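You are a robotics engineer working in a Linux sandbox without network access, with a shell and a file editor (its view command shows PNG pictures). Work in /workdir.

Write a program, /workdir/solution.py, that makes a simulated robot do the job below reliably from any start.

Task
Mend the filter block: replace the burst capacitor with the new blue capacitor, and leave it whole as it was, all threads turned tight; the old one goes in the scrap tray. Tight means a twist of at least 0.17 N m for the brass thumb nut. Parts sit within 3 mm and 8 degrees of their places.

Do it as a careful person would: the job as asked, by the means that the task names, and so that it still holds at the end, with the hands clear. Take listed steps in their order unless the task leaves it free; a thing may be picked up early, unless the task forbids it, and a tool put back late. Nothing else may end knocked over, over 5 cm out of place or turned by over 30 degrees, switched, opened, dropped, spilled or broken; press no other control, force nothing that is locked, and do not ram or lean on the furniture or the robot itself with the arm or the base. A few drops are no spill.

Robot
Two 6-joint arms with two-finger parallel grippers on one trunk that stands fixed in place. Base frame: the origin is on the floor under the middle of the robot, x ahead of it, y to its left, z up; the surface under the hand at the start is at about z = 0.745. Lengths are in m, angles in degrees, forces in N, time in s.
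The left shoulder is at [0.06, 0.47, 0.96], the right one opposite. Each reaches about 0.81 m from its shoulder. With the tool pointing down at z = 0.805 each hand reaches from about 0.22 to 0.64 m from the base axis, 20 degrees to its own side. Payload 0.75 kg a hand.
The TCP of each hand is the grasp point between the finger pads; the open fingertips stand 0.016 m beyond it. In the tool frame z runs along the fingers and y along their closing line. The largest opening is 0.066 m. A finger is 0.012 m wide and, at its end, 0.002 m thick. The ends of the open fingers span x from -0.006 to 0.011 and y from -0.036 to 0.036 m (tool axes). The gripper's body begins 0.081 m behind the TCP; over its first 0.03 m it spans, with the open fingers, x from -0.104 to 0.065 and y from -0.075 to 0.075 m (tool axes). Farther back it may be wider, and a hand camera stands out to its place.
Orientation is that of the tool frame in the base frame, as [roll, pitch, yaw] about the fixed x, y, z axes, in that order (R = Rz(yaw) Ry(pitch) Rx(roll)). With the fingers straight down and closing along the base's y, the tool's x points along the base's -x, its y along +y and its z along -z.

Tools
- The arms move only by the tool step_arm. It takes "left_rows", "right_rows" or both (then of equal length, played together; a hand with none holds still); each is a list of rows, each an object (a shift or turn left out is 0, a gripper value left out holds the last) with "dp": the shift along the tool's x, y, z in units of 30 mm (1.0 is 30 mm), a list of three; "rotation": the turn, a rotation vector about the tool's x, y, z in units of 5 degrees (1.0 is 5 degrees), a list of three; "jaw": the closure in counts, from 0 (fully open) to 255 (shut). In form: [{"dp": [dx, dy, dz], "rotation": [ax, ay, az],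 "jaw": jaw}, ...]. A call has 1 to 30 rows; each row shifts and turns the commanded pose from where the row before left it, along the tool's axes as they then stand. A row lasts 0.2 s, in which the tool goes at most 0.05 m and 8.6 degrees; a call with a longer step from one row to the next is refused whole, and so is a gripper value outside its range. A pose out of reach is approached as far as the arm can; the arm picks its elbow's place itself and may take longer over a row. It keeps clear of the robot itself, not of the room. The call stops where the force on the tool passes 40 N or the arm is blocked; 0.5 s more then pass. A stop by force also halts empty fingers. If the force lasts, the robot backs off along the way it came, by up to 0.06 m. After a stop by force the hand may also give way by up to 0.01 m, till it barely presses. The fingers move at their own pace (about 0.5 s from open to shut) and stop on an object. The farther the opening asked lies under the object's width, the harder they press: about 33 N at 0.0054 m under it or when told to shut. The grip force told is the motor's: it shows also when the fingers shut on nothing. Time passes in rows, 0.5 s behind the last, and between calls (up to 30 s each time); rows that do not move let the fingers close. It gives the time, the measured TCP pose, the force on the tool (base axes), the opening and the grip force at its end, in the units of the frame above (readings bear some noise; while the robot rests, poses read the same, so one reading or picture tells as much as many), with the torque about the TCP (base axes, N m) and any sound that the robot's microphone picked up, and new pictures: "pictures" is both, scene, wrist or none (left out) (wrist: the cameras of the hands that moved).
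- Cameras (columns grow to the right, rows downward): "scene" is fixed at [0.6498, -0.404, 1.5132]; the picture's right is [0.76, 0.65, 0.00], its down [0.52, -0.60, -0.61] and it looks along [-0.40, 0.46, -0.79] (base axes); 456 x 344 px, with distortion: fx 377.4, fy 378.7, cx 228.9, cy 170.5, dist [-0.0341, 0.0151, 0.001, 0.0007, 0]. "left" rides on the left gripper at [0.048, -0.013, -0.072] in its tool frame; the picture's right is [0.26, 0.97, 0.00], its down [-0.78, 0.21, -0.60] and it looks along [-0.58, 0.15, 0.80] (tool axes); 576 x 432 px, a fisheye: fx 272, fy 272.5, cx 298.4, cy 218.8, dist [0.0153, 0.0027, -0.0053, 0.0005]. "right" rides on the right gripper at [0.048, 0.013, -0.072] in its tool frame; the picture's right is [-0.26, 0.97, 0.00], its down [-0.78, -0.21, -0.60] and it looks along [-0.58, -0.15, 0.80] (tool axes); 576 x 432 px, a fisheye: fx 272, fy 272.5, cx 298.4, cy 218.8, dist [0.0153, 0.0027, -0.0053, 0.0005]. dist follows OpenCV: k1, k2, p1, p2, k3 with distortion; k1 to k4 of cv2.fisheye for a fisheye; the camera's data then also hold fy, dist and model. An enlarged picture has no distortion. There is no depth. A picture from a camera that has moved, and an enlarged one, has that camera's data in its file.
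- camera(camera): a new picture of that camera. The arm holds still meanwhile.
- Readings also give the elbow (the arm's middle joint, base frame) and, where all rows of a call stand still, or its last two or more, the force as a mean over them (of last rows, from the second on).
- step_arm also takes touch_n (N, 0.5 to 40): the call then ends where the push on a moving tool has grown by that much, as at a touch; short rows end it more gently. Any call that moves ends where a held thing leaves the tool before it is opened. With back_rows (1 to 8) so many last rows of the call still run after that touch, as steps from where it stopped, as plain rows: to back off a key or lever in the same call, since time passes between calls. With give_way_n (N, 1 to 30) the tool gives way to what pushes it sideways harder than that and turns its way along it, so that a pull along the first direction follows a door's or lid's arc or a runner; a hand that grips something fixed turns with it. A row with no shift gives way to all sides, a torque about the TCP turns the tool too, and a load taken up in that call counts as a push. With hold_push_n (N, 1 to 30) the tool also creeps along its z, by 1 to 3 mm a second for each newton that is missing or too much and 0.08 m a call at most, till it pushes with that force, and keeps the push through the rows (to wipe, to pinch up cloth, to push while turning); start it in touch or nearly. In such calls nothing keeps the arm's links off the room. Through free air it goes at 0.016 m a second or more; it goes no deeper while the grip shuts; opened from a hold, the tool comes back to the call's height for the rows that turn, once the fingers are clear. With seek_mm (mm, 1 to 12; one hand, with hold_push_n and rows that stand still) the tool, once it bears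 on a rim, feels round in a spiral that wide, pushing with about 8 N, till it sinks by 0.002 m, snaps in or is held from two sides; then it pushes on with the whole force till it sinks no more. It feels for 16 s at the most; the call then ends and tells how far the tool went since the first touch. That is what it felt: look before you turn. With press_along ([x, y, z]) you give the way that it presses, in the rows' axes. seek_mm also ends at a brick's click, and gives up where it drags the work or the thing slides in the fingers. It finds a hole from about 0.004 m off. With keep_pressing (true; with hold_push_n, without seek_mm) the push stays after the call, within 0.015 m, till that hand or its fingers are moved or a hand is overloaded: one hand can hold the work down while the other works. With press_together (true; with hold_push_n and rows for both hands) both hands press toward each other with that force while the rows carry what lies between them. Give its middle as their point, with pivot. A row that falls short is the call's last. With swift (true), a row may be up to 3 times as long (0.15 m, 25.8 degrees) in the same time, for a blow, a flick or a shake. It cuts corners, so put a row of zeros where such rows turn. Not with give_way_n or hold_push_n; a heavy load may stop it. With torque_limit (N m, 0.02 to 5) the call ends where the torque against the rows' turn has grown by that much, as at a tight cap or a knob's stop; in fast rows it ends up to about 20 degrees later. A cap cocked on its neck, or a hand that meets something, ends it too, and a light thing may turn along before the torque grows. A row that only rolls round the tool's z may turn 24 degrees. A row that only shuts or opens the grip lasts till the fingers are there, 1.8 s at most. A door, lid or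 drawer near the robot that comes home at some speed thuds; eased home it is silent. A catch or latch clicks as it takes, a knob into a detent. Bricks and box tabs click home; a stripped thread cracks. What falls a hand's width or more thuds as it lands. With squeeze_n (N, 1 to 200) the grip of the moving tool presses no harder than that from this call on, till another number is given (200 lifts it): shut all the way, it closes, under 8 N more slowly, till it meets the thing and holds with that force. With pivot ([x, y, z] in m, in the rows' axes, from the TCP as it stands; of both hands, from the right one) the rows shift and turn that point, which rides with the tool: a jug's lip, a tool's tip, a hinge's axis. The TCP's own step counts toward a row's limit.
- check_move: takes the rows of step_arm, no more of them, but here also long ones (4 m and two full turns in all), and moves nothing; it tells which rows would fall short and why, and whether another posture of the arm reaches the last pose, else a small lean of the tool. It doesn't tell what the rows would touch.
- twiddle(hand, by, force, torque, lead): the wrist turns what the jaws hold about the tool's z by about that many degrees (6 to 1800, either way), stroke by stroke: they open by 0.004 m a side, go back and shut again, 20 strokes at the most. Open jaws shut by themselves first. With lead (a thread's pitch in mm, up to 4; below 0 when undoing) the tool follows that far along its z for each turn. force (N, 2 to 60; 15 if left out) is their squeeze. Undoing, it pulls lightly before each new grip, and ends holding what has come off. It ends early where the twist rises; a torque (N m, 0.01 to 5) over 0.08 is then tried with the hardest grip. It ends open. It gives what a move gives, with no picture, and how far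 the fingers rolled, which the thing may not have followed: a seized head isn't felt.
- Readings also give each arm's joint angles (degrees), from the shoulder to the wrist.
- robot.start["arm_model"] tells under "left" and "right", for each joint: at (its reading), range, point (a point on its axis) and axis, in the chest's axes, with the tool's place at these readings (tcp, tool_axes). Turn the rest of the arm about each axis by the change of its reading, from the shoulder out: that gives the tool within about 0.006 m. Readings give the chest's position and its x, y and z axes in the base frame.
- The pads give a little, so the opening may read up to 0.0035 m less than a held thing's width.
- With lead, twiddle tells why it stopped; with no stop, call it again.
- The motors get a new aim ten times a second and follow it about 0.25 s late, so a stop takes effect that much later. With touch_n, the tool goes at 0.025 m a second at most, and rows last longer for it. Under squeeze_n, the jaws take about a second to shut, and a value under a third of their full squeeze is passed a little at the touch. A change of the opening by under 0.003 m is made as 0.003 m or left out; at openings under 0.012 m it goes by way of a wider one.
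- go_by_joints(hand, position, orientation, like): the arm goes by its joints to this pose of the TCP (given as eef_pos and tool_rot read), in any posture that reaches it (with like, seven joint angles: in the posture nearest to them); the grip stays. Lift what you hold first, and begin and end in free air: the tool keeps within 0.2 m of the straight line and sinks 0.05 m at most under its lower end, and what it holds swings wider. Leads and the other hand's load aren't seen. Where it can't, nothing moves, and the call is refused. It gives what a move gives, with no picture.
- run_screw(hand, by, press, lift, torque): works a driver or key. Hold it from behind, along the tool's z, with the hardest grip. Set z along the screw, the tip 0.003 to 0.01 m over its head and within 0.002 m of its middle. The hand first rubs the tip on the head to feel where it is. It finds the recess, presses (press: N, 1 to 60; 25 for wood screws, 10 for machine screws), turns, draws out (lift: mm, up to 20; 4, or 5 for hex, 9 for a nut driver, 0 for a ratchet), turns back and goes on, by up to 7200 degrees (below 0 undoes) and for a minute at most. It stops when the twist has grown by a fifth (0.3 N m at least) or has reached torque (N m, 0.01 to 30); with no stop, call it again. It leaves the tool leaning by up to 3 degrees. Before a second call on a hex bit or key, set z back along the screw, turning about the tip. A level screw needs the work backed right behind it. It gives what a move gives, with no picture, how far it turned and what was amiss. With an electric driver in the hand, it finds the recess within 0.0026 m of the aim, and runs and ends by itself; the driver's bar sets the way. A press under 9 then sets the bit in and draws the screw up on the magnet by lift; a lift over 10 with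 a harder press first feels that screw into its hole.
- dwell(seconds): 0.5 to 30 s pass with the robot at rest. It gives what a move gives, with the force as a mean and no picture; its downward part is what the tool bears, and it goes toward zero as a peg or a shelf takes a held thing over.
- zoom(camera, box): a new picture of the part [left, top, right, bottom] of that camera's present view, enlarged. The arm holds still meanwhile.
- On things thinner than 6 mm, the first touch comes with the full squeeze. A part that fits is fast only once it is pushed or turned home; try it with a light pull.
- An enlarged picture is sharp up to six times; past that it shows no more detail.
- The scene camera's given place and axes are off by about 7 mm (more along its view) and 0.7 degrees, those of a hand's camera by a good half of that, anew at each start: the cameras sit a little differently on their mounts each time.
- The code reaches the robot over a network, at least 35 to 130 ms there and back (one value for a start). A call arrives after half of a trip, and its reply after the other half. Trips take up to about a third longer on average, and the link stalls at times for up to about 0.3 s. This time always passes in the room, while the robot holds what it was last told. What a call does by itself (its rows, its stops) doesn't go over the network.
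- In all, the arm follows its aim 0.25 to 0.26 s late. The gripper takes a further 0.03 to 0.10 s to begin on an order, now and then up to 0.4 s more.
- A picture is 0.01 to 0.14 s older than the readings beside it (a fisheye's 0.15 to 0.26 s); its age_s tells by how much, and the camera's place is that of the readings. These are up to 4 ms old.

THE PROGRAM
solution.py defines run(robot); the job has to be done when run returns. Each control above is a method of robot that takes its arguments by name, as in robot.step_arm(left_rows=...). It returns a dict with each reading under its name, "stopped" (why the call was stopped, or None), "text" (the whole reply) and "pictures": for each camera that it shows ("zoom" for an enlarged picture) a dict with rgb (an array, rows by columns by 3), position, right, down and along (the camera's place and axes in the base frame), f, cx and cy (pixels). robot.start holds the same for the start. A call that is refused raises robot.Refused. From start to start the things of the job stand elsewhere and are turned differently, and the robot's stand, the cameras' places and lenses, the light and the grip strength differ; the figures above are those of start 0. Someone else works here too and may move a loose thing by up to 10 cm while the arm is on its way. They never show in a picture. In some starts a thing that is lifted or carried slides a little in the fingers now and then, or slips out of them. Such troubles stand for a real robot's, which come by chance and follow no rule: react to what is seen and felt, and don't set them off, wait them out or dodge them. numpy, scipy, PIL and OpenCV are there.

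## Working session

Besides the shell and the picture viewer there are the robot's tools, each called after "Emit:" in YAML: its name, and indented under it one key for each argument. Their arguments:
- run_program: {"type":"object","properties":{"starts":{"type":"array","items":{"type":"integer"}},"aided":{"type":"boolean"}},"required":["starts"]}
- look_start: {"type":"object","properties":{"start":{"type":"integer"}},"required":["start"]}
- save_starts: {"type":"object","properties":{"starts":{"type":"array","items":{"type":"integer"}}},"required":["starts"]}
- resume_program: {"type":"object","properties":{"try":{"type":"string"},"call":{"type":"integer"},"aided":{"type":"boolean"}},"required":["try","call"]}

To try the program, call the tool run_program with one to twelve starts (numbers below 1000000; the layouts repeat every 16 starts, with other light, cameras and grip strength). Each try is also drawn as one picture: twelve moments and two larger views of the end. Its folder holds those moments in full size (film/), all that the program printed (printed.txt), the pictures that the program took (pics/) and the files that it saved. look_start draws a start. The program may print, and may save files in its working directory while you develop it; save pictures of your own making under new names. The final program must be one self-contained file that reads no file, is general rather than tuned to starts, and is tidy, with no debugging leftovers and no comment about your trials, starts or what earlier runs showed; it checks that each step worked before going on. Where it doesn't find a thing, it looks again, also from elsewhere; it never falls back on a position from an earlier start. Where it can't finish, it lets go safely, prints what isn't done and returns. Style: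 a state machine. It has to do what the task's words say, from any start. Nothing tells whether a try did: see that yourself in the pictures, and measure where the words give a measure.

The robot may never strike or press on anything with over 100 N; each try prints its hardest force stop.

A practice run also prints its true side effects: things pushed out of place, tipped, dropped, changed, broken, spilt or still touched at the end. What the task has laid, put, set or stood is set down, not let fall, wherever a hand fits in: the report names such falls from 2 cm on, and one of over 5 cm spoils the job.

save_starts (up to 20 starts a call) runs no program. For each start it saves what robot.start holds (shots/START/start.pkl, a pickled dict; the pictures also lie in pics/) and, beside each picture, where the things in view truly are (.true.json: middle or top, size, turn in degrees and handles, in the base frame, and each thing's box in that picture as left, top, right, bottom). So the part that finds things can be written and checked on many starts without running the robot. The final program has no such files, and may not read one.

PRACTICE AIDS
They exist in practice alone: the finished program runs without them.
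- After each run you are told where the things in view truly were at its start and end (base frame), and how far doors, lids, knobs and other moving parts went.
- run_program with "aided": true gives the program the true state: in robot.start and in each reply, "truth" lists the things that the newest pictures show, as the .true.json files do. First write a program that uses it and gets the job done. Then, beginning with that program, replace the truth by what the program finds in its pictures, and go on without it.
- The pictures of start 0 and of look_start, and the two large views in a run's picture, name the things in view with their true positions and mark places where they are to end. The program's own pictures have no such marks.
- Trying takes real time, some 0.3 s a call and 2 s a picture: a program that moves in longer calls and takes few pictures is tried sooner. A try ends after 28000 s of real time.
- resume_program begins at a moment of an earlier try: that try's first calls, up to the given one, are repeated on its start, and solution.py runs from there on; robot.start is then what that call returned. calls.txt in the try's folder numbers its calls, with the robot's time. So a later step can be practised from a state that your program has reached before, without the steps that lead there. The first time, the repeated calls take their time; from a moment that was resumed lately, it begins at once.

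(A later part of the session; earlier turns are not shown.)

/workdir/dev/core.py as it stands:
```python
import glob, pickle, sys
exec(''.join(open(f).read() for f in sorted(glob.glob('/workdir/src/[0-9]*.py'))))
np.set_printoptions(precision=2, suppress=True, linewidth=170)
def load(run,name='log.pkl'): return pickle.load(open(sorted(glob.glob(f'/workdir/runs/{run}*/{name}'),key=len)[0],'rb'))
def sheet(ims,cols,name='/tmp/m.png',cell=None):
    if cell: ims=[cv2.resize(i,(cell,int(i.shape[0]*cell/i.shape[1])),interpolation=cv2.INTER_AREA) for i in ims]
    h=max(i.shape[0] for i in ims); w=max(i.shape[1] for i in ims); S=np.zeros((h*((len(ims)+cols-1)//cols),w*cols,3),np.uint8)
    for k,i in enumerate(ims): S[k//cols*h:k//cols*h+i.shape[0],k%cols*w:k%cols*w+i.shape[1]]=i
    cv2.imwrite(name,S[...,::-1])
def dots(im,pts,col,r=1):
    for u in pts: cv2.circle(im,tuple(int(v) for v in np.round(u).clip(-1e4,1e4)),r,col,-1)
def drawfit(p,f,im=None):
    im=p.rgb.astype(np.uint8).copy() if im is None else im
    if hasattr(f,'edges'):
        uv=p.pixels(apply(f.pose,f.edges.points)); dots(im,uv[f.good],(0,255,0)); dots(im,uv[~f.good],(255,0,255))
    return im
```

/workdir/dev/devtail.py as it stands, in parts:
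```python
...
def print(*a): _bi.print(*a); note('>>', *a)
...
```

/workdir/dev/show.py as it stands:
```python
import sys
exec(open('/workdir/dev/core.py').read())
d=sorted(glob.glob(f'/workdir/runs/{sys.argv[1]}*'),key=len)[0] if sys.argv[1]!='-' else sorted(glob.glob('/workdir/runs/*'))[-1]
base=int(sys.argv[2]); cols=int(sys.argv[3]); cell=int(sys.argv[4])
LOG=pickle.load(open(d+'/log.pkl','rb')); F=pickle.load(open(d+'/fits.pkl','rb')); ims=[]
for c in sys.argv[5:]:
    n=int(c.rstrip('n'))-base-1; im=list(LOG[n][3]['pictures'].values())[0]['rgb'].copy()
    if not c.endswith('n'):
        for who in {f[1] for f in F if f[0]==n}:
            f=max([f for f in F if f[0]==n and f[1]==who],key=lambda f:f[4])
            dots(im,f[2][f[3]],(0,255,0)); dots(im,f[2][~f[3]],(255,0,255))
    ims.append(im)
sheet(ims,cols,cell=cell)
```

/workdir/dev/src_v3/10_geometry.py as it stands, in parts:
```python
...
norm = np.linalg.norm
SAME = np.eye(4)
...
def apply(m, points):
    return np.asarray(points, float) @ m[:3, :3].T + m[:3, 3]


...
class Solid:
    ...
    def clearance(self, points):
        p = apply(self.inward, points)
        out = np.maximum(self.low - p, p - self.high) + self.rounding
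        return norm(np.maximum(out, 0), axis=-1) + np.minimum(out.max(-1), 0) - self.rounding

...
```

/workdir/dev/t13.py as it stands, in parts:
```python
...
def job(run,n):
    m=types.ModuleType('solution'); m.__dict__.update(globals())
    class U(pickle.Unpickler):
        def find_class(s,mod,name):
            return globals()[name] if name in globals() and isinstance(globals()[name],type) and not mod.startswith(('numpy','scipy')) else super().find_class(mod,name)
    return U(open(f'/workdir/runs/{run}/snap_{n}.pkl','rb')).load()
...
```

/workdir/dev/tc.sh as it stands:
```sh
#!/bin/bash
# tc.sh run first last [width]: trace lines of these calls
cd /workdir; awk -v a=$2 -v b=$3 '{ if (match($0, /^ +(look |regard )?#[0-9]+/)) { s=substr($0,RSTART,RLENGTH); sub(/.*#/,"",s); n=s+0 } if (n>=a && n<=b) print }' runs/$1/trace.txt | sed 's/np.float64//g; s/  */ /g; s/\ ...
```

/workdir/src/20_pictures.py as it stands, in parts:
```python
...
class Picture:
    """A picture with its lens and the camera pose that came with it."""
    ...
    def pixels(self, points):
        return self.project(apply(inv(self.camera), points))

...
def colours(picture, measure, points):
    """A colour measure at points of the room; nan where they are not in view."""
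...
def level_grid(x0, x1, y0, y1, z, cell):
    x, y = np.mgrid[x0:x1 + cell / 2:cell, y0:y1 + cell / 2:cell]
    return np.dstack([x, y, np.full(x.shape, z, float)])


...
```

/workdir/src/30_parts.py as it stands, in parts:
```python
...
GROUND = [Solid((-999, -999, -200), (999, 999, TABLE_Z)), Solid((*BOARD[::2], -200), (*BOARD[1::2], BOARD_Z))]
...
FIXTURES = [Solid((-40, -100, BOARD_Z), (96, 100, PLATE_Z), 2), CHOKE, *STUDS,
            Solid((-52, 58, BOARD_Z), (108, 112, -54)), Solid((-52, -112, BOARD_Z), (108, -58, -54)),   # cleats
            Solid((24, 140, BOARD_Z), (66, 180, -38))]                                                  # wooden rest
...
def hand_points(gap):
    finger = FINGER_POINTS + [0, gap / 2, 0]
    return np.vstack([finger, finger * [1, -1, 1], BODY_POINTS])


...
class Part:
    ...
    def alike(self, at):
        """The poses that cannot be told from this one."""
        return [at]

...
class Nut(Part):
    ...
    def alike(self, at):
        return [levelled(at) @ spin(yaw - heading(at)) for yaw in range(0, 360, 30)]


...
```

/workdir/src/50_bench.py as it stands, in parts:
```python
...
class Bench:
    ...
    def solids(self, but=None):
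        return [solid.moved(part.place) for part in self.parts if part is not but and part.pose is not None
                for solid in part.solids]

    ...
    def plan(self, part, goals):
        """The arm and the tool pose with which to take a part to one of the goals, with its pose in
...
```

Emit:
run_program:
  starts: [18,26,23,22,57,58,59,60,61,62,63,65]
  aided: true

```text
start 18: the program ran to its end; ended at 408 s after 224 calls; force stops 0; side effects: none; picture: runs/038_start18/film.png
truly, at the start (base frame, m): grey filter cover middle [0.375, 0.03, 0.8], turned -90.0 degrees; blue capacitor middle [0.387, 0.226, 0.768], turned -55.0 degrees; brass thumb nut middle [0.375, 0.094, 0.823], turned -90.0 degrees; brass thumb nut middle [0.375, -0.034, 0.823], turned -90.0 degrees; scrap tray top [0.398, -0.195, 0.761], turned -90.0 degrees; filter block middle [0.403, 0.03, 0.793], turned -90.0 degrees; scrap tray middle [0.398, -0.195, 0.769], turned -90.0 degrees; filter board middle [0.388, 0.03, 0.761], turned -90.0 degrees; speaker plug middle [0.528, -0.17, 0.752], turned -177.0 degrees; dummy load middle [0.607, -0.09, 0.781], turned -90.0 degrees; spare preamp valve middle [0.585, 0.245, 0.798], turned -90.0 degrees; spare rectifier valve middle [0.58, 0.36, 0.815], turned -90.0 degrees; amplifier plug middle [0.705, 0.022, 0.793], turned -90.0 degrees; speaker lead middle [0.574, -0.315, 0.748]; valve rack middle [0.565, 0.3, 0.756], turned -90.0 degrees
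truly, at the end (base frame, m): grey filter cover middle [0.31, 0.243, 0.775], turned -90.0 degrees; blue capacitor middle [0.374, 0.068, 0.797], turned -90.0 degrees; blue capacitor middle [0.387, 0.225, 0.768], turned -55.0 degrees; blue capacitor middle [0.374, -0.008, 0.797], turned -90.0 degrees; brass thumb nut middle [0.295, 0.05, 0.762], turned 173.0 degrees; brass thumb nut middle [0.297, -0.001, 0.762], turned 143.0 degrees; burst capacitor middle [0.42, -0.211, 0.772], turned -60.0 degrees; scrap tray top [0.398, -0.195, 0.761], turned -90.0 degrees; scrap tray middle [0.398, -0.195, 0.769], turned -90.0 degrees; spare rectifier valve middle [0.58, 0.36, 0.815], turned -90.0 degrees; spare power valve middle [0.58, 0.42, 0.817], turned -90.0 degrees; valve rack middle [0.565, 0.3, 0.756], turned -90.0 degrees; speaker lead middle [0.574, -0.315, 0.748]; speaker plug middle [0.528, -0.17, 0.752], turned -177.0 degrees; filter block middle [0.402, 0.03, 0.793], turned -90.0 degrees; glass beaker middle [0.63, 0.505, 0.8], turned -90.0 degrees
truly, parts that move: test button slides from 0 (shut) to 2 (open) mm: -0 at the start, -0 to -0 on the way, -0 at the end; valve type knob turns from -50 (shut) to 100 (open) degrees: -0 at the start, -0 to -0 on the way, -0 at the end; bench outlet switch turns from -12 (shut) to 12 (open) degrees: -12 at the start, -12 to -12 on the way, -12 at the end; valve tester switch turns from -12 (shut) to 12 (open) degrees: -12 at the start, -12 to -12 on the way, -12 at the end
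seat_new: the fingers met something beside the new capacitor
seat_new: the fingers met something beside the new capacitor
seat_new: the fingers met something beside the new capacitor
seat_new: the fingers met something beside the new capacitor
seat_new: the fingers met something beside the new capacitor
seat_new: the fingers met something beside the new capacitor
Not done: the new capacitor is not in its clips
Not done: the cover is not on the block
Not done: the left nut is not tight
Not done: the right nut is not tight

start 26: the program ran to its end; ended at 636 s after 352 calls; force stops 0; side effects: none; picture: runs/038_start26/film.png
truly, at the start (base frame, m): grey filter cover middle [0.425, 0.13, 0.8], turned -90.0 degrees; blue capacitor middle [0.411, 0.294, 0.768], turned -63.0 degrees; brass thumb nut middle [0.425, 0.194, 0.823], turned -90.0 degrees; brass thumb nut middle [0.425, 0.066, 0.823], turned -90.0 degrees; scrap tray top [0.448, -0.095, 0.761], turned -90.0 degrees; scrap tray middle [0.448, -0.095, 0.769], turned -90.0 degrees; filter block middle [0.453, 0.13, 0.793], turned -90.0 degrees; filter board middle [0.438, 0.13, 0.761], turned -90.0 degrees; speaker plug middle [0.578, -0.07, 0.752], turned -177.0 degrees; spare rectifier valve middle [0.63, 0.46, 0.815], turned -90.0 degrees; spare preamp valve middle [0.635, 0.345, 0.798], turned -90.0 degrees; dummy load middle [0.658, 0.01, 0.781], turned -90.0 degrees; valve rack middle [0.615, 0.4, 0.756], turned -90.0 degrees; spare power valve middle [0.63, 0.52, 0.817], turned -90.0 degrees; speaker lead middle [0.624, -0.215, 0.748]; valve type knob middle [0.761, 0.42, 0.829], turned to -0.0 degrees (shut -50.0, open 100.0)
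truly, at the end (base frame, m): grey filter cover middle [0.424, 0.131, 0.8], turned -90.0 degrees; brass thumb nut middle [0.424, 0.194, 0.823], turned 101.0 degrees; brass thumb nut middle [0.424, 0.066, 0.823], turned 125.0 degrees; burst capacitor middle [0.417, -0.077, 0.772], turned -151.0 degrees; scrap tray top [0.448, -0.095, 0.761], turned -90.0 degrees; filter block middle [0.452, 0.13, 0.793], turned -90.0 degrees; filter board middle [0.438, 0.13, 0.761], turned -90.0 degrees; scrap tray middle [0.448, -0.095, 0.769], turned -90.0 degrees; valve rack middle [0.615, 0.4, 0.756], turned -90.0 degrees; spare power valve middle [0.63, 0.52, 0.817], turned -90.0 degrees; rectifier retainer middle [0.673, -0.538, 0.857], turned to -0.0 degrees (shut 0.0, open 14.0); speaker lead middle [0.624, -0.215, 0.748]
truly, parts that move: valve type knob turns from -50 (shut) to 100 (open) degrees: -0 at the start, -0 to -0 on the way, -0 at the end; test button slides from 0 (shut) to 2 (open) mm: -0 at the start, -0 to -0 on the way, -0 at the end; bench outlet switch turns from -12 (shut) to 12 (open) degrees: -12 at the start, -12 to -12 on the way, -12 at the end; rectifier retainer turns from 0 (shut) to 14 (open) degrees: -0 at the start, -0 to -0 on the way, -0 at the end

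start 23: the program ran to its end; ended at 728 s after 393 calls; force stops 0; side effects: none; picture: runs/038_start23/film.png
truly, at the start (base frame, m): grey filter cover middle [0.375, -0.02, 0.8], turned -90.0 degrees; blue capacitor middle [0.356, 0.11, 0.768], turned 76.0 degrees; brass thumb nut middle [0.375, 0.044, 0.823], turned -90.0 degrees; brass thumb nut middle [0.375, -0.084, 0.823], turned -90.0 degrees; scrap tray top [0.398, -0.245, 0.761], turned -90.0 degrees; filter block middle [0.403, -0.02, 0.793], turned -90.0 degrees; filter board middle [0.388, -0.02, 0.761], turned -90.0 degrees; spare preamp valve middle [0.585, 0.195, 0.798], turned -90.0 degrees; scrap tray middle [0.398, -0.245, 0.769], turned -90.0 degrees; spare rectifier valve middle [0.58, 0.31, 0.815], turned -90.0 degrees; valve rack middle [0.565, 0.25, 0.756], turned -90.0 degrees; speaker plug middle [0.528, -0.22, 0.752], turned -177.0 degrees; test button middle [0.717, 0.155, 0.822], slid to -0.0 (shut 0.0, open 0.002); dummy load middle [0.607, -0.14, 0.781], turned -90.0 degrees; bench outlet switch middle [0.709, 0.05, 0.784], turned to -12.0 degrees (shut -12.0, open 12.0); amplifier plug middle [0.705, -0.028, 0.793], turned -90.0 degrees
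truly, at the end (base frame, m): grey filter cover middle [0.375, -0.02, 0.8], turned -90.0 degrees; brass thumb nut middle [0.374, 0.043, 0.823], turned 126.0 degrees; brass thumb nut middle [0.374, -0.085, 0.823], turned 156.0 degrees; burst capacitor middle [0.419, -0.259, 0.772], turned -60.0 degrees; scrap tray top [0.398, -0.245, 0.761], turned -90.0 degrees; scrap tray middle [0.398, -0.245, 0.769], turned -90.0 degrees; spare rectifier valve middle [0.58, 0.31, 0.815], turned -90.0 degrees; glass fuse middle [0.537, 0.21, 0.779], turned -90.0 degrees; speaker lead middle [0.574, -0.365, 0.748]; speaker plug middle [0.528, -0.22, 0.752], turned -177.0 degrees; valve rack middle [0.565, 0.25, 0.756], turned -90.0 degrees; blackened fuse middle [0.537, 0.165, 0.779], turned -90.0 degrees; spare preamp valve middle [0.585, 0.195, 0.798], turned -90.0 degrees; amplifier cord middle [0.661, -0.378, 0.768]; paint brush middle [0.57, 0.64, 0.753], turned -82.0 degrees; filter block middle [0.402, -0.021, 0.793], turned -90.0 degrees
truly, parts that move: test button slides from 0 (shut) to 2 (open) mm: -0 at the start, -0 to -0 on the way, -0 at the end; bench outlet switch turns from -12 (shut) to 12 (open) degrees: -12 at the start, -12 to -12 on the way, -12 at the end; valve type knob turns from -50 (shut) to 100 (open) degrees: -0 at the start, -0 to -0 on the way, -0 at the end

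start 22: the program ran to its end; ended at 723 s after 386 calls; force stops 0; side effects: none; picture: runs/038_start22/film.png
truly, at the start (base frame, m): grey filter cover middle [0.425, 0.03, 0.8], turned -90.0 degrees; blue capacitor middle [0.35, 0.137, 0.768], turned -171.0 degrees; brass thumb nut middle [0.425, 0.094, 0.823], turned -90.0 degrees; brass thumb nut middle [0.425, -0.034, 0.823], turned -90.0 degrees; scrap tray top [0.448, -0.195, 0.761], turned -90.0 degrees; scrap tray middle [0.448, -0.195, 0.769], turned -90.0 degrees; filter block middle [0.453, 0.03, 0.793], turned -90.0 degrees; filter board middle [0.438, 0.03, 0.761], turned -90.0 degrees; speaker plug middle [0.578, -0.17, 0.752], turned -177.0 degrees; dummy load middle [0.657, -0.09, 0.781], turned -90.0 degrees; speaker lead middle [0.624, -0.315, 0.748]; spare preamp valve middle [0.635, 0.245, 0.798], turned -90.0 degrees; amplifier cord middle [0.711, -0.328, 0.768]; valve rack middle [0.615, 0.3, 0.756], turned -90.0 degrees; spare rectifier valve middle [0.63, 0.36, 0.815], turned -90.0 degrees; amplifier plug middle [0.755, 0.022, 0.793], turned -90.0 degrees
truly, at the end (base frame, m): grey filter cover middle [0.425, 0.028, 0.8], turned -90.0 degrees; brass thumb nut middle [0.424, 0.092, 0.823], turned 69.0 degrees; brass thumb nut middle [0.424, -0.036, 0.823], turned 125.0 degrees; burst capacitor middle [0.472, -0.209, 0.772], turned -60.0 degrees; scrap tray top [0.448, -0.196, 0.761], turned -90.0 degrees; scrap tray middle [0.448, -0.196, 0.769], turned -90.0 degrees; spare power valve middle [0.63, 0.42, 0.817], turned -90.0 degrees; spare rectifier valve middle [0.63, 0.36, 0.815], turned -90.0 degrees; glass fuse middle [0.587, 0.26, 0.779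], turned -90.0 degrees; blackened fuse middle [0.587, 0.215, 0.779], turned -90.0 degrees; valve rack middle [0.615, 0.3, 0.756], turned -90.0 degrees; speaker lead middle [0.624, -0.315, 0.748]; speaker plug middle [0.578, -0.17, 0.752], turned -177.0 degrees; spare preamp valve middle [0.635, 0.245, 0.798], turned -90.0 degrees
truly, parts that move: test button slides from 0 (shut) to 2 (open) mm: -0 at the start, -0 to -0 on the way, -0 at the end; bench outlet switch turns from -12 (shut) to 12 (open) degrees: -12 at the start, -12 to -12 on the way, -12 at the end; valve type knob turns from -50 (shut) to 100 (open) degrees: -0 at the start, -0 to -0 on the way, -0 at the end

start 57: the program ran to its end; ended at 685 s after 363 calls; force stops 0; side effects: none; picture: runs/038_start57/film.png
truly, at the start (base frame, m): grey filter cover middle [0.425, 0.18, 0.8], turned -90.0 degrees; blue capacitor middle [0.344, 0.121, 0.768], turned -176.0 degrees; brass thumb nut middle [0.425, 0.244, 0.823], turned -90.0 degrees; brass thumb nut middle [0.425, 0.116, 0.823], turned -90.0 degrees; scrap tray top [0.448, -0.045, 0.761], turned -90.0 degrees; scrap tray middle [0.448, -0.045, 0.769], turned -90.0 degrees; filter block middle [0.453, 0.18, 0.793], turned -90.0 degrees; filter board middle [0.438, 0.18, 0.761], turned -90.0 degrees; speaker plug middle [0.578, -0.02, 0.752], turned -177.0 degrees; spare preamp valve middle [0.635, 0.395, 0.798], turned -90.0 degrees
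truly, at the end (base frame, m): grey filter cover middle [0.425, 0.179, 0.8], turned -90.0 degrees; brass thumb nut middle [0.424, 0.243, 0.823], turned 155.0 degrees; brass thumb nut middle [0.424, 0.115, 0.823], turned 159.0 degrees; burst capacitor middle [0.419, -0.032, 0.772], turned -150.0 degrees; scrap tray top [0.448, -0.045, 0.761], turned -90.0 degrees; filter block middle [0.452, 0.179, 0.793], turned -90.0 degrees; filter board middle [0.438, 0.18, 0.761], turned -90.0 degrees; spare preamp valve middle [0.635, 0.395, 0.798], turned -90.0 degrees; valve rack middle [0.615, 0.45, 0.756], turned -90.0 degrees; rectifier retainer middle [0.673, -0.488, 0.857], turned to -0.0 degrees (shut 0.0, open 14.0); fuse cap middle [0.644, -0.6, 0.896], turned -91.0 degrees; spare power valve middle [0.63, 0.57, 0.817], turned -90.0 degrees; left power valve retainer middle [0.672, -0.554, 0.857], turned to -0.0 degrees (shut 0.0, open 14.0); scrap tray middle [0.448, -0.045, 0.769], turned -90.0 degrees; rectifier valve middle [0.687, -0.497, 0.833], turned -91.0 degrees; amplifier power switch middle [0.639, -0.657, 0.886], turned to -18.0 degrees (shut -18.0, open 18.0)
truly, parts that move: test button slides from 0 (shut) to 2 (open) mm: -0 at the start, -0 to -0 on the way, -0 at the end; valve type knob turns from -50 (shut) to 100 (open) degrees: -0 at the start, -0 to -0 on the way, -0 at the end; bench outlet switch turns from -12 (shut) to 12 (open) degrees: -12 at the start, -12 to -12 on the way, -12 at the end; left power valve retainer turns from 0 (shut) to 14 (open) degrees: -0 at the start, -0 to -0 on the way, -0 at the end; amplifier power switch turns from -18 (shut) to 18 (open) degrees: -18 at the start, -18 to -18 on the way, -18 at the end; rectifier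 retainer turns from 0 (shut) to 14 (open) degrees: -0 at the start, -0 to -0 on the way, -0 at the end

start 58: the program ran to its end; ended at 638 s after 353 calls; force stops 0; side effects: none; picture: runs/038_start58/film.png
truly, at the start (base frame, m): grey filter cover middle [0.425, 0.13, 0.8], turned -90.0 degrees; blue capacitor middle [0.411, 0.294, 0.768], turned -63.0 degrees; brass thumb nut middle [0.425, 0.194, 0.823], turned -90.0 degrees; brass thumb nut middle [0.425, 0.066, 0.823], turned -90.0 degrees; scrap tray top [0.448, -0.095, 0.761], turned -90.0 degrees; scrap tray middle [0.448, -0.095, 0.769], turned -90.0 degrees; filter block middle [0.453, 0.13, 0.793], turned -90.0 degrees; glass fuse middle [0.587, 0.36, 0.779], turned -90.0 degrees; blackened fuse middle [0.587, 0.315, 0.779], turned -90.0 degrees; filter board middle [0.438, 0.13, 0.761], turned -90.0 degrees; spare rectifier valve middle [0.63, 0.46, 0.815], turned -90.0 degrees; spare preamp valve middle [0.635, 0.345, 0.798], turned -90.0 degrees; speaker plug middle [0.578, -0.07, 0.752], turned -177.0 degrees; spare power valve middle [0.63, 0.52, 0.817], turned -90.0 degrees; valve rack middle [0.615, 0.4, 0.756], turned -90.0 degrees; dummy load middle [0.658, 0.01, 0.781], turned -90.0 degrees
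truly, at the end (base frame, m): grey filter cover middle [0.425, 0.129, 0.8], turned -90.0 degrees; brass thumb nut middle [0.424, 0.194, 0.823], turned 141.0 degrees; brass thumb nut middle [0.424, 0.066, 0.823], turned 125.0 degrees; burst capacitor middle [0.416, -0.077, 0.772], turned -152.0 degrees; scrap tray top [0.448, -0.095, 0.761], turned -90.0 degrees; glass fuse middle [0.587, 0.36, 0.779], turned -90.0 degrees; filter block middle [0.452, 0.13, 0.793], turned -90.0 degrees; blackened fuse middle [0.587, 0.315, 0.779], turned -90.0 degrees; filter board middle [0.438, 0.13, 0.761], turned -90.0 degrees; spare preamp valve middle [0.635, 0.345, 0.798], turned -90.0 degrees; valve rack middle [0.615, 0.4, 0.756], turned -90.0 degrees; scrap tray middle [0.448, -0.095, 0.769], turned -90.0 degrees; spare power valve middle [0.63, 0.52, 0.817], turned -90.0 degrees; rectifier retainer middle [0.673, -0.538, 0.857], turned to -0.0 degrees (shut 0.0, open 14.0)
truly, parts that move: valve type knob turns from -50 (shut) to 100 (open) degrees: -0 at the start, -0 to -0 on the way, -0 at the end; test button slides from 0 (shut) to 2 (open) mm: -0 at the start, -0 to -0 on the way, -0 at the end; bench outlet switch turns from -12 (shut) to 12 (open) degrees: -12 at the start, -12 to -12 on the way, -12 at the end; rectifier retainer turns from 0 (shut) to 14 (open) degrees: -0 at the start, -0 to -0 on the way, -0 at the end

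start 59: the program ran to its end; ended at 690 s after 372 calls; force stops 0; side effects: none; picture: runs/038_start59/film.png
truly, at the start (base frame, m): grey filter cover middle [0.375, 0.08, 0.8], turned -90.0 degrees; blue capacitor middle [0.294, 0.128, 0.768], turned 177.0 degrees; brass thumb nut middle [0.375, 0.144, 0.823], turned -90.0 degrees; brass thumb nut middle [0.375, 0.016, 0.823], turned -90.0 degrees; scrap tray top [0.398, -0.145, 0.761], turned -90.0 degrees; scrap tray middle [0.398, -0.145, 0.769], turned -90.0 degrees; filter block middle [0.403, 0.08, 0.793], turned -90.0 degrees; speaker plug middle [0.528, -0.12, 0.752], turned -177.0 degrees; filter board middle [0.388, 0.08, 0.761], turned -90.0 degrees; spare preamp valve middle [0.585, 0.295, 0.798], turned -90.0 degrees; dummy load middle [0.607, -0.04, 0.781], turned -90.0 degrees; spare rectifier valve middle [0.58, 0.41, 0.815], turned -90.0 degrees; valve rack middle [0.565, 0.35, 0.756], turned -90.0 degrees; speaker lead middle [0.574, -0.265, 0.748]; spare power valve middle [0.58, 0.47, 0.817], turned -90.0 degrees; test button middle [0.717, 0.255, 0.822], slid to -0.0 (shut 0.0, open 0.002)
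truly, at the end (base frame, m): grey filter cover middle [0.374, 0.079, 0.8], turned -90.0 degrees; brass thumb nut middle [0.374, 0.143, 0.823], turned 131.0 degrees; brass thumb nut middle [0.375, 0.015, 0.823], turned 125.0 degrees; burst capacitor middle [0.415, -0.163, 0.772], turned 120.0 degrees; scrap tray top [0.398, -0.145, 0.761], turned -90.0 degrees; scrap tray middle [0.398, -0.145, 0.769], turned -90.0 degrees; spare rectifier valve middle [0.58, 0.41, 0.815], turned -90.0 degrees; blackened fuse middle [0.537, 0.265, 0.779], turned -90.0 degrees; valve rack middle [0.565, 0.35, 0.756], turned -90.0 degrees; spare preamp valve middle [0.585, 0.295, 0.798], turned -90.0 degrees; speaker lead middle [0.574, -0.265, 0.748]; filter block middle [0.402, 0.079, 0.793], turned -90.0 degrees; filter board middle [0.388, 0.08, 0.761], turned -90.0 degrees; rectifier retainer middle [0.623, -0.588, 0.857], turned to -0.0 degrees (shut 0.0, open 14.0); speaker plug middle [0.528, -0.12, 0.752], turned -177.0 degrees; rectifier valve middle [0.637, -0.597, 0.833], turned -91.0 degrees
truly, parts that move: test button slides from 0 (shut) to 2 (open) mm: -0 at the start, -0 to -0 on the way, -0 at the end; valve type knob turns from -50 (shut) to 100 (open) degrees: -0 at the start, -0 to -0 on the way, -0 at the end; bench outlet switch turns from -12 (shut) to 12 (open) degrees: -12 at the start, -12 to -12 on the way, -12 at the end; rectifier retainer turns from 0 (shut) to 14 (open) degrees: -0 at the start, -0 to -0 on the way, -0 at the end

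start 60: the program ran to its end; ended at 721 s after 383 calls; force stops 0; side effects: none; picture: runs/038_start60/film.png
truly, at the start (base frame, m): grey filter cover middle [0.375, -0.02, 0.8], turned -90.0 degrees; blue capacitor middle [0.339, 0.173, 0.768], turned 1.0 degrees; brass thumb nut middle [0.375, 0.044, 0.823], turned -90.0 degrees; brass thumb nut middle [0.375, -0.084, 0.823], turned -90.0 degrees; scrap tray top [0.398, -0.245, 0.761], turned -90.0 degrees; scrap tray middle [0.398, -0.245, 0.769], turned -90.0 degrees; filter block middle [0.403, -0.02, 0.793], turned -90.0 degrees; filter board middle [0.388, -0.02, 0.761], turned -90.0 degrees; blackened fuse middle [0.537, 0.165, 0.779], turned -90.0 degrees; glass fuse middle [0.537, 0.21, 0.779], turned -90.0 degrees; spare preamp valve middle [0.585, 0.195, 0.798], turned -90.0 degrees; speaker plug middle [0.528, -0.22, 0.752], turned -177.0 degrees; spare rectifier valve middle [0.58, 0.31, 0.815], turned -90.0 degrees; valve rack middle [0.565, 0.25, 0.756], turned -90.0 degrees; dummy load middle [0.608, -0.14, 0.781], turned -90.0 degrees; spare power valve middle [0.58, 0.37, 0.817], turned -90.0 degrees
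truly, at the end (base frame, m): grey filter cover middle [0.373, -0.021, 0.8], turned -90.0 degrees; brass thumb nut middle [0.374, 0.043, 0.823], turned 125.0 degrees; brass thumb nut middle [0.374, -0.085, 0.823], turned 97.0 degrees; burst capacitor middle [0.42, -0.26, 0.772], turned -60.0 degrees; scrap tray top [0.398, -0.245, 0.761], turned -90.0 degrees; scrap tray middle [0.398, -0.245, 0.769], turned -90.0 degrees; spare rectifier valve middle [0.58, 0.31, 0.815], turned -90.0 degrees; glass fuse middle [0.537, 0.21, 0.779], turned -90.0 degrees; speaker plug middle [0.528, -0.22, 0.752], turned -177.0 degrees; speaker lead middle [0.574, -0.365, 0.748]; valve rack middle [0.565, 0.25, 0.756], turned -90.0 degrees; blackened fuse middle [0.537, 0.165, 0.779], turned -90.0 degrees; spare preamp valve middle [0.585, 0.195, 0.798], turned -90.0 degrees; amplifier cord middle [0.661, -0.378, 0.768]; filter block middle [0.402, -0.021, 0.793], turned -90.0 degrees; paint brush middle [0.57, 0.64, 0.753], turned -82.0 degrees
truly, parts that move: test button slides from 0 (shut) to 2 (open) mm: -0 at the start, -0 to -0 on the way, -0 at the end; bench outlet switch turns from -12 (shut) to 12 (open) degrees: -12 at the start, -12 to -12 on the way, -12 at the end

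start 61: the program ran to its end; ended at 705 s after 369 calls; force stops 0; side effects: none; picture: runs/038_start61/film.png
truly, at the start (base frame, m): grey filter cover middle [0.425, 0.03, 0.8], turned -90.0 degrees; blue capacitor middle [0.347, 0.036, 0.768], turned -103.0 degrees; brass thumb nut middle [0.425, 0.094, 0.823], turned -90.0 degrees; brass thumb nut middle [0.425, -0.034, 0.823], turned -90.0 degrees; scrap tray top [0.448, -0.195, 0.761], turned -90.0 degrees; filter block middle [0.453, 0.03, 0.793], turned -90.0 degrees; filter board middle [0.438, 0.03, 0.761], turned -90.0 degrees; scrap tray middle [0.448, -0.195, 0.769], turned -90.0 degrees; spare preamp valve middle [0.635, 0.245, 0.798], turned -90.0 degrees; spare rectifier valve middle [0.63, 0.36, 0.815], turned -90.0 degrees; valve rack middle [0.615, 0.3, 0.756], turned -90.0 degrees; speaker plug middle [0.578, -0.17, 0.752], turned -177.0 degrees
truly, at the end (base frame, m): grey filter cover middle [0.425, 0.028, 0.8], turned -90.0 degrees; brass thumb nut middle [0.424, 0.093, 0.823], turned 131.0 degrees; brass thumb nut middle [0.425, -0.035, 0.823], turned 128.0 degrees; burst capacitor middle [0.474, -0.207, 0.772], turned -59.0 degrees; scrap tray top [0.448, -0.195, 0.761], turned -90.0 degrees; scrap tray middle [0.448, -0.195, 0.769], turned -90.0 degrees; spare power valve middle [0.63, 0.42, 0.817], turned -90.0 degrees; spare rectifier valve middle [0.63, 0.36, 0.815], turned -90.0 degrees; glass fuse middle [0.587, 0.26, 0.779], turned -90.0 degrees; blackened fuse middle [0.587, 0.215, 0.779], turned -90.0 degrees; valve rack middle [0.615, 0.3, 0.756], turned -90.0 degrees; speaker lead middle [0.624, -0.315, 0.748]; speaker plug middle [0.578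, -0.17, 0.752], turned -177.0 degrees; spare preamp valve middle [0.635, 0.245, 0.798], turned -90.0 degrees
truly, parts that move: test button slides from 0 (shut) to 2 (open) mm: -0 at the start, -0 to -0 on the way, -0 at the end; bench outlet switch turns from -12 (shut) to 12 (open) degrees: -12 at the start, -12 to -12 on the way, -12 at the end; valve type knob turns from -50 (shut) to 100 (open) degrees: -0 at the start, -0 to -0 on the way, -0 at the end

start 62: the program ran to its end; ended at 723 s after 395 calls; force stops 0; side effects: none; picture: runs/038_start62/film.png
truly, at the start (base frame, m): grey filter cover middle [0.425, 0.03, 0.8], turned -90.0 degrees; blue capacitor middle [0.404, 0.181, 0.768], turned -11.0 degrees; brass thumb nut middle [0.425, 0.094, 0.823], turned -90.0 degrees; brass thumb nut middle [0.425, -0.034, 0.823], turned -90.0 degrees; scrap tray top [0.448, -0.195, 0.761], turned -90.0 degrees; filter block middle [0.453, 0.03, 0.793], turned -90.0 degrees; blackened fuse middle [0.587, 0.215, 0.779], turned -90.0 degrees; glass fuse middle [0.587, 0.26, 0.779], turned -90.0 degrees; filter board middle [0.438, 0.03, 0.761], turned -90.0 degrees; spare preamp valve middle [0.635, 0.245, 0.798], turned -90.0 degrees; spare rectifier valve middle [0.63, 0.36, 0.815], turned -90.0 degrees; valve rack middle [0.615, 0.3, 0.756], turned -90.0 degrees; scrap tray middle [0.448, -0.195, 0.769], turned -90.0 degrees; spare power valve middle [0.63, 0.42, 0.817], turned -90.0 degrees; test button middle [0.767, 0.205, 0.822], slid to -0.0 (shut 0.0, open 0.002)
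truly, at the end (base frame, m): grey filter cover middle [0.424, 0.029, 0.8], turned -90.0 degrees; brass thumb nut middle [0.424, 0.093, 0.823], turned 129.0 degrees; brass thumb nut middle [0.424, -0.035, 0.823], turned 158.0 degrees; burst capacitor middle [0.47, -0.21, 0.772], turned -60.0 degrees; scrap tray top [0.448, -0.195, 0.761], turned -90.0 degrees; scrap tray middle [0.448, -0.195, 0.769], turned -90.0 degrees; spare power valve middle [0.63, 0.42, 0.817], turned -90.0 degrees; spare rectifier valve middle [0.63, 0.36, 0.815], turned -90.0 degrees; glass fuse middle [0.587, 0.26, 0.779], turned -90.0 degrees; blackened fuse middle [0.587, 0.215, 0.779], turned -90.0 degrees; valve rack middle [0.615, 0.3, 0.756], turned -90.0 degrees; speaker lead middle [0.624, -0.315, 0.748]; spare preamp valve middle [0.635, 0.245, 0.798], turned -90.0 degrees; speaker plug middle [0.578, -0.17, 0.752], turned -177.0 degrees; filter block middle [0.452, 0.029, 0.793], turned -90.0 degrees; filter board middle [0.438, 0.03, 0.761], turned -90.0 degrees
truly, parts that move: test button slides from 0 (shut) to 2 (open) mm: -0 at the start, -0 to -0 on the way, -0 at the end; valve type knob turns from -50 (shut) to 100 (open) degrees: -0 at the start, -0 to -0 on the way, -0 at the end; bench outlet switch turns from -12 (shut) to 12 (open) degrees: -12 at the start, -12 to -12 on the way, -12 at the end; valve tester switch turns from -12 (shut) to 12 (open) degrees: -12 at the start, -12 to -12 on the way, -12 at the end
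put_aside: the right hand was stopped: stopped in row 6 (right hand): the held thing left the tool; the commanded pose is now the measured one

start 63: the program ran to its end; ended at 748 s after 392 calls; force stops 0; side effects: none; picture: runs/038_start63/film.png
truly, at the start (base frame, m): grey filter cover middle [0.325, 0.03, 0.8], turned -90.0 degrees; blue capacitor middle [0.399, 0.248, 0.768], turned -138.0 degrees; brass thumb nut middle [0.325, 0.094, 0.823], turned -90.0 degrees; brass thumb nut middle [0.325, -0.034, 0.823], turned -90.0 degrees; scrap tray top [0.348, -0.195, 0.761], turned -90.0 degrees; blackened fuse middle [0.487, 0.215, 0.779], turned -90.0 degrees; spare preamp valve middle [0.535, 0.245, 0.798], turned -90.0 degrees; glass fuse middle [0.487, 0.26, 0.779], turned -90.0 degrees; spare rectifier valve middle [0.53, 0.36, 0.815], turned -90.0 degrees; valve rack middle [0.515, 0.3, 0.756], turned -90.0 degrees; spare power valve middle [0.53, 0.42, 0.817], turned -90.0 degrees; scrap tray middle [0.348, -0.195, 0.769], turned -90.0 degrees; test button middle [0.667, 0.205, 0.822], slid to -0.0 (shut 0.0, open 0.002); filter block middle [0.353, 0.03, 0.793], turned -90.0 degrees; valve type knob middle [0.661, 0.32, 0.829], turned to -0.0 degrees (shut -50.0, open 100.0); filter board middle [0.338, 0.03, 0.761], turned -90.0 degrees
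truly, at the end (base frame, m): grey filter cover middle [0.323, 0.029, 0.8], turned -90.0 degrees; brass thumb nut middle [0.324, 0.093, 0.823], turned 116.0 degrees; brass thumb nut middle [0.324, -0.035, 0.823], turned 158.0 degrees; burst capacitor middle [0.368, -0.209, 0.772], turned -60.0 degrees; scrap tray top [0.348, -0.196, 0.761], turned -90.0 degrees; spare power valve middle [0.53, 0.42, 0.817], turned -90.0 degrees; spare rectifier valve middle [0.53, 0.36, 0.815], turned -90.0 degrees; scrap tray middle [0.348, -0.196, 0.769], turned -90.0 degrees; valve rack middle [0.515, 0.3, 0.756], turned -90.0 degrees; blackened fuse middle [0.487, 0.215, 0.779], turned -90.0 degrees; spare preamp valve middle [0.535, 0.245, 0.798], turned -90.0 degrees; speaker lead middle [0.524, -0.315, 0.748]; speaker plug middle [0.478, -0.17, 0.752], turned -177.0 degrees; amplifier cord middle [0.611, -0.328, 0.768]; filter block middle [0.352, 0.028, 0.793], turned -90.0 degrees; filter board middle [0.338, 0.029, 0.761], turned -90.0 degrees
truly, parts that move: test button slides from 0 (shut) to 2 (open) mm: -0 at the start, -0 to -0 on the way, -0 at the end; valve type knob turns from -50 (shut) to 100 (open) degrees: -0 at the start, -0 to -0 on the way, -0 at the end; valve tester switch turns from -12 (shut) to 12 (open) degrees: -12 at the start, -12 to -12 on the way, -12 at the end; bench outlet switch turns from -12 (shut) to 12 (open) degrees: -12 at the start, -12 to -12 on the way, -12 at the end; rectifier retainer turns from 0 (shut) to 14 (open) degrees: -0 at the start, -0 to -0 on the way, -0 at the end
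put_aside: the right hand was stopped: stopped in row 6 (right hand): the held thing left the tool; the commanded pose is now the measured one

start 65: the program ran to its end; ended at 675 s after 377 calls; force stops 0; side effects: none; picture: runs/038_start65/film.png
truly, at the start (base frame, m): grey filter cover middle [0.475, 0.13, 0.8], turned -90.0 degrees; blue capacitor middle [0.514, 0.366, 0.768], turned -54.0 degrees; brass thumb nut middle [0.475, 0.194, 0.823], turned -90.0 degrees; brass thumb nut middle [0.475, 0.066, 0.823], turned -90.0 degrees; scrap tray top [0.498, -0.095, 0.761], turned -90.0 degrees; scrap tray middle [0.498, -0.095, 0.769], turned -90.0 degrees; filter block middle [0.503, 0.13, 0.793], turned -90.0 degrees; filter board middle [0.488, 0.13, 0.761], turned -90.0 degrees; speaker plug middle [0.628, -0.07, 0.752], turned -177.0 degrees; speaker lead middle [0.674, -0.215, 0.748]; dummy load middle [0.708, 0.01, 0.781], turned -90.0 degrees; spare preamp valve middle [0.685, 0.345, 0.798], turned -90.0 degrees; spare rectifier valve middle [0.68, 0.46, 0.815], turned -90.0 degrees
truly, at the end (base frame, m): grey filter cover middle [0.475, 0.13, 0.8], turned -90.0 degrees; brass thumb nut middle [0.474, 0.195, 0.823], turned 140.0 degrees; brass thumb nut middle [0.474, 0.067, 0.823], turned 158.0 degrees; burst capacitor middle [0.475, -0.077, 0.772], turned -150.0 degrees; scrap tray top [0.498, -0.095, 0.761], turned -90.0 degrees; filter block middle [0.502, 0.131, 0.793], turned -90.0 degrees; filter board middle [0.488, 0.13, 0.761], turned -90.0 degrees; scrap tray middle [0.498, -0.095, 0.769], turned -90.0 degrees; spare rectifier valve middle [0.68, 0.46, 0.815], turned -90.0 degrees; valve rack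 middle [0.665, 0.4, 0.756], turned -90.0 degrees; spare preamp valve middle [0.685, 0.345, 0.798], turned -90.0 degrees; spare power valve middle [0.68, 0.52, 0.817], turned -90.0 degrees
truly, parts that move: test button slides from 0 (shut) to 2 (open) mm: -0 at the start, -0 to -0 on the way, -0 at the end; valve type knob turns from -50 (shut) to 100 (open) degrees: -0 at the start, -0 to -0 on the way, -0 at the end; bench outlet switch turns from -12 (shut) to 12 (open) degrees: -12 at the start, -12 to -12 on the way, -12 at the end; valve tester switch turns from -12 (shut) to 12 (open) degrees: -12 at the start, -12 to -12 on the way, -12 at the end
```

```bash
cd /workdir; python3 dev/sum.py 038 | cut -c1-260 | grep -v "met something beside the new"; grep -n "== seat_new" runs/038_start18/trace.txt | head -2; dev/tc.sh 038_start18 148 168 210 | cut -c1-220
```

```text
038_start18 t=408 real 812 cpu 38 gr0 un8 pa48 un57 pa97 pa106 i127 so130 ct151 sn154 r163 sn166 r175 sn178 r186 sn189 r197 sn200 r208 sn211 gu219 f222
   
   
   
   
   
   
   
   !! t=405 Not done: the new capacitor is not in its clips
   
   !! t=405 Not done: the cover is not on the block
   
   !! t=405 Not done: the left nut is not tight
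   
   !! t=405 Not done: the right nut is not tight
  
038_start22 t=723 real 1339 cpu 37 gr0 un8 pa50 un59 pa102 pa110 i131 so134 ct157 sn160 sc189 sn223 tn246 sn296 tn328 f383
   F22@146:lift seek@214(5s)
038_start23 t=728 real 1467 cpu 46 gr0 un8 pa49 un58 pa100 pa109 i128 so131 ct154 sn157 sc187 sn235 tn262 sn308 tn344 f390
   lost:tray F14@167:enclose seek@216(18s) seek@258(8s) seek@340(7s)
038_start26 t=636 real 1253 cpu 35 gr0 un8 pa47 un56 pa98 pa107 i125 so128 ct145 sn149 sc176 sn204 tn226 sn271 tn306 f350
   seek@302(8s)
038_start57 t=685 real 1367 cpu 40 gr0 un11 pa51 un60 pa104 pa113 i131 so134 ct155 sn159 sc190 sn217 tn243 sn291 tn315 f360
   lost:capacitor seek@311(18s)
038_start58 t=638 real 1259 cpu 35 gr0 un8 pa45 un54 pa95 pa104 i122 so125 ct144 sn148 sc180 sn209 tn237 sn282 tn303 f351
   seek@233(17s)
038_start59 t=690 real 1297 cpu 42 gr0 un8 pa49 un58 pa101 pa110 i130 so133 ct158 sn161 sc187 sn220 tn252 sn294 tn324 f369
   lost:tray seek@211(8s)
038_start60 t=721 real 1447 cpu 44 gr0 un8 pa48 un57 pa100 pa108 i126 so129 ct155 sn158 sc195 sn228 tn260 sn304 tn326 f379
   lost:tray seek@219(19s) seek@256(8s)
038_start61 t=704 real 1419 cpu 37 gr0 un8 pa45 un54 pa97 pa106 i127 so130 ct152 sn155 sc181 sn216 tn240 sn288 tn312 f365
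   seek@207(18s)
038_start62 t=723 real 1363 cpu 51 gr0 un8 pa47 un56 pa101 r104 pa109 pa129 i147 so150 ct172 sn175 sc205 sn237 tn265 sn312 tn336 f392
   STOP@104 
   !! t=228 put_aside: the right hand was stopped: stopped in row 6 (right hand): the held thing left the tool; the commanded pose is now the measured one
   seek@198(11s)
038_start63 t=748 real 1359 cpu 50 gr0 un8 pa52 un60 pa105 r108 pa113 pa132 i154 so157 ct180 sn183 sc211 sn241 tn264 sn310 tn339 f388
   STOP@108 
   !! t=238 put_aside: the right hand was stopped: stopped in row 6 (right hand): the held thing left the tool; the commanded pose is now the measured one
   seek@232(8s) seek@335(9s)
038_start65 t=675 real 1261 cpu 37 gr0 un8 pa47 un56 pa99 pa108 i129 so132 ct155 sn159 sc189 sn222 tn248 sn296 tn325 f374
   seek@244(17s)
166:== seat_new at call 154
182:== seat_new at call 166
 #148 r set_down n=3 p=[48.2 -239.3 -19.4] tilt=[-0.8 -0.5] j=4 sp=455 F=[0.9, 0.7, 0.8] tw=0.01 gap=20.6 
 #149 r set_down n=18 touch=4 p=[49.3 -240.4 -36.5] tilt=[-0.7 -0.6] j=4 sp=454 F=[-0.3, -0.2, 3.3] tw=0.01 gap=20.6 STOP 11 
 #150 r grip/release n=1 p=[49.8 -240.2 -36.5] tilt=[-0.5 -0.5] j=4 sp=454 F=[0.5, 1.9, 0.4] tw=-0.02 gap=31.6 
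 #151 r release n=5 p=[47.1 -242.1 -14.6] tilt=[-1. -0.9] j=4 sp=454 F=[-0.4, -0.5, -0.9] tw=0.02 gap=31.6 
== check_tray at call 151
 #152 r cross n=3 p=[46.4 -242.7 50.5] tilt=[-1. -1.] j=4 sp=464 F=[-0.1, -0.5, -1.9] tw=-0.01 gap=31.6 
 #153 r cross n=7 p=[38.8 -225.5 58. ] tilt=[0.4 0.3] j=35 sp=463 F=[4.1, 2.2, -0.2] tw=0.04 gap=65.6 
 look #154 share 0.85 of 1 spread 2.03 err [14.99 19.93 0.9 1.54 -1.3 -2.39]
 recognise scrap tray True share 0.67 of 40 [23.67 -226.35 -54.43] yaw 90 lean 0.2 <scrap t [24, -225, -49] -90.0 0>
== seat_new at call 154
 #155 r cross n=11 p=[-97.9 -435.7 152.5] tilt=[0.5 0.6] j=14 sp=309 F=[2.6, 1.8, -0.4] tw=-0.03 gap=65.6 
 #156 l cross n=7 p=[10.4 202.1 45.3] tilt=[1.6 -2.2] j=69 sp=404 F=[-3.8, 1.8, 0.4] tw=-0.02 gap=66.0 
 #157 l cross n=4 p=[14.3 198.3 8.9] tilt=[2.9 -3.4] j=70 sp=396 F=[0.7, 0.5, 1.3] tw=0.03 gap=31.0 
 look #158 share 0.80 of 1 spread 1.73 err [13.91 16.47 -0.04 0.71 0.37 0.18]
 recognise new capacitor True share 0.90 of 1 [12.63 195.89 -51.44] yaw 35 lean 1.0 <blue ca [13, 196, -50] -55.0 27>
 #159 l cross n=3 p=[12.4 198.5 -18.9] tilt=[3. -2.8] j=70 sp=392 F=[0.3, 0.8, 1.0] tw=-0.03 gap=31.0 
 look #160 share 0.83 of 1 spread 1.66 err [14.31 16.06 -0.91 0.74 0.5 0.35]
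 recognise new capacitor True share 0.80 of 1 [12.84 195.17 -52.02] yaw 35 lean 0.9 <blue ca [13, 196, -50] -55.0 27>
 #161 l enclose n=9 touch=8 p=[13.1 197.1 -27.4] tilt=[2.9 -2.9] j=70 sp=392 F=[-1.6, 0.7, 3.5] tw=-0.02 gap=31.0 STOP 6 
 #162 l enclose n=6 touch=8 p=[13.9 196.7 -27.2] tilt=[3.1 -2.9] j=70 sp=392 F=[-2.3, 0.6, 4.0] tw=-0.05 gap=31.0 STOP 3 
 #163 l enclose n=6 touch=8 p=[14.2 196.4 -27.2] tilt=[3.4 -2.9] j=70 sp=392 F=[-1.1, 0.6, 3.8] tw=-0.03 gap=31.0 STOP 3 
>> seat_new: the fingers met something beside the new capacitor
== recover at call 163
 #165 l grip/back_off n=1 p=[14.3 196.5 -27. ] tilt=[3.3 -2.8] j=70 sp=392 F=[-0.9, 1.3, -0.9] tw=0.01 gap=40.9 
 #166 l back_off n=16 p=[12. 198.2 49.4] tilt=[3. -2.7] j=70 sp=404 F=[-1.2, 0.2, -2.2] tw=-0.02 gap=40.9 
== seat_new at call 166
 #167 l cross n=4 p=[12.8 196.9 5.4] tilt=[3.2 -3. ] j=70 sp=396 F=[-0.3, -0.1, 1.1] tw=0.02 gap=31.0 
 look #168 share 0.83 of 1 spread 1.72 err [13.85 16.39 -0.08 0.68 0.37 0.21]
 recognise new capacitor True share 0.88 of 1 [12.6 195.81 -51.59] yaw 35 lean 1.1 <blue ca [13, 196, -50] -55.0 27>
```

```bash
cd /workdir; python3 dev/show.py 038_start18 0 2 576 158 160n; cat > dev/t26.py <<'E'
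exec(open('/workdir/dev/t13.py').read().split("if __name__")[0])
J=job('038_start18',166); new=J.new
arm,tool,held=J.plan(new,new.alike(J.slot)); print(tool)
pts=apply(tool,hand_points(31))
for s in [*GROUND,*FIXTURES,*J.solids(new)]:
    c=s.clearance(pts)
    if c.min()<8: print(s.low,s.high,s.frame[:3,3],c.min(),pts[c.argmin()])
E
python3 dev/t26.py
```

```text
[[ -0.82  -0.57   0.05  13.96]
 [ -0.57   0.82  -0.05 196.79]
 [ -0.02  -0.07  -1.   -42.02]
 [  0.     0.     0.     1.  ]]
[ -97. -310. -200.] [123. 310. -61.] [0. 0. 0.] 1.6838288404176325 [ -2.64 204.57 -59.32]
[ 24. 140. -61.] [ 66. 180. -38.] [0. 0. 0.] 0.5722702506078292 [ 29.46 180.57 -43.02]
```

View /tmp/m.png

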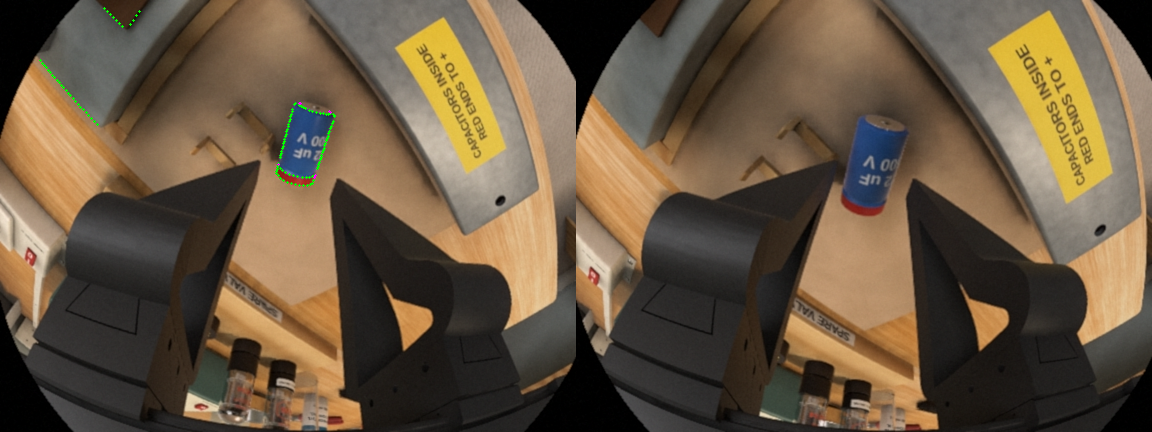

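```bash
cd /workdir; cat > dev/t27.py <<'E'
exec(open('/workdir/dev/core.py').read())
ims=[]
for run,calls in (('038_start18',None),('038_start62',None),('038_start22',None)):
    L=load(run); P=load(run,'pics.pkl'); c=[]
    for n,cam,tool,gap in P:
        d=list(L[n][3]['pictures'].values())[0]
        if L[n][0]!='camera': continue
        p=Picture(d,SAME); p.camera=cam; p.tool=tool; p.gap=gap
        g=level_grid(15,75,130,190,-50,5); v=colours(p,'warm',g)
        if not np.isnan(v).any(): c.append((norm(cam[:3,3]-(45,160,-50)),n,p))
    c.sort(key=lambda x:x[0]); print(run,[(round(x[0]),x[1]+1,x[2].camera[:3,3].round()) for x in c[:4]])
    for _,n,p in c[:1]+c[2:3]:
      for z in (-61,-41):
        g=level_grid(5,85,120,200,z,0.25)[::-1,::-1]; uv=p.pixels(g).astype(np.float32)
        im=cv2.remap(p.rgb,uv[...,0],uv[...,1],cv2.INTER_CUBIC).clip(0,255); im=(im*1.3).clip(0,255).astype(np.uint8)
        for k in range(20,321,40): im[k,:6]=255; im[:6,k]=255
        for k in range(0,321,40):
            for j in range(20,321,40): im[j,k]=255
        ims.append(im)
sheet(ims,4)
E
python3 dev/t27.py
```

```text
038_start18 [(266, 4, array([-70., 171., 190.]))]
038_start62 [(170, 213, array([  6., 235.,  98.])), (187, 258, array([-36., 101., 107.])), (196, 252, array([-34., 101., 119.])), (255, 154, array([-76.,  -4., 104.]))]
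038_start22 [(182, 239, array([-35.,  96., 101.])), (187, 164, array([-94., 150.,  74.])), (188, 235, array([-34.,  98., 109.])), (251, 4, array([-63., 135., 175.]))]
```

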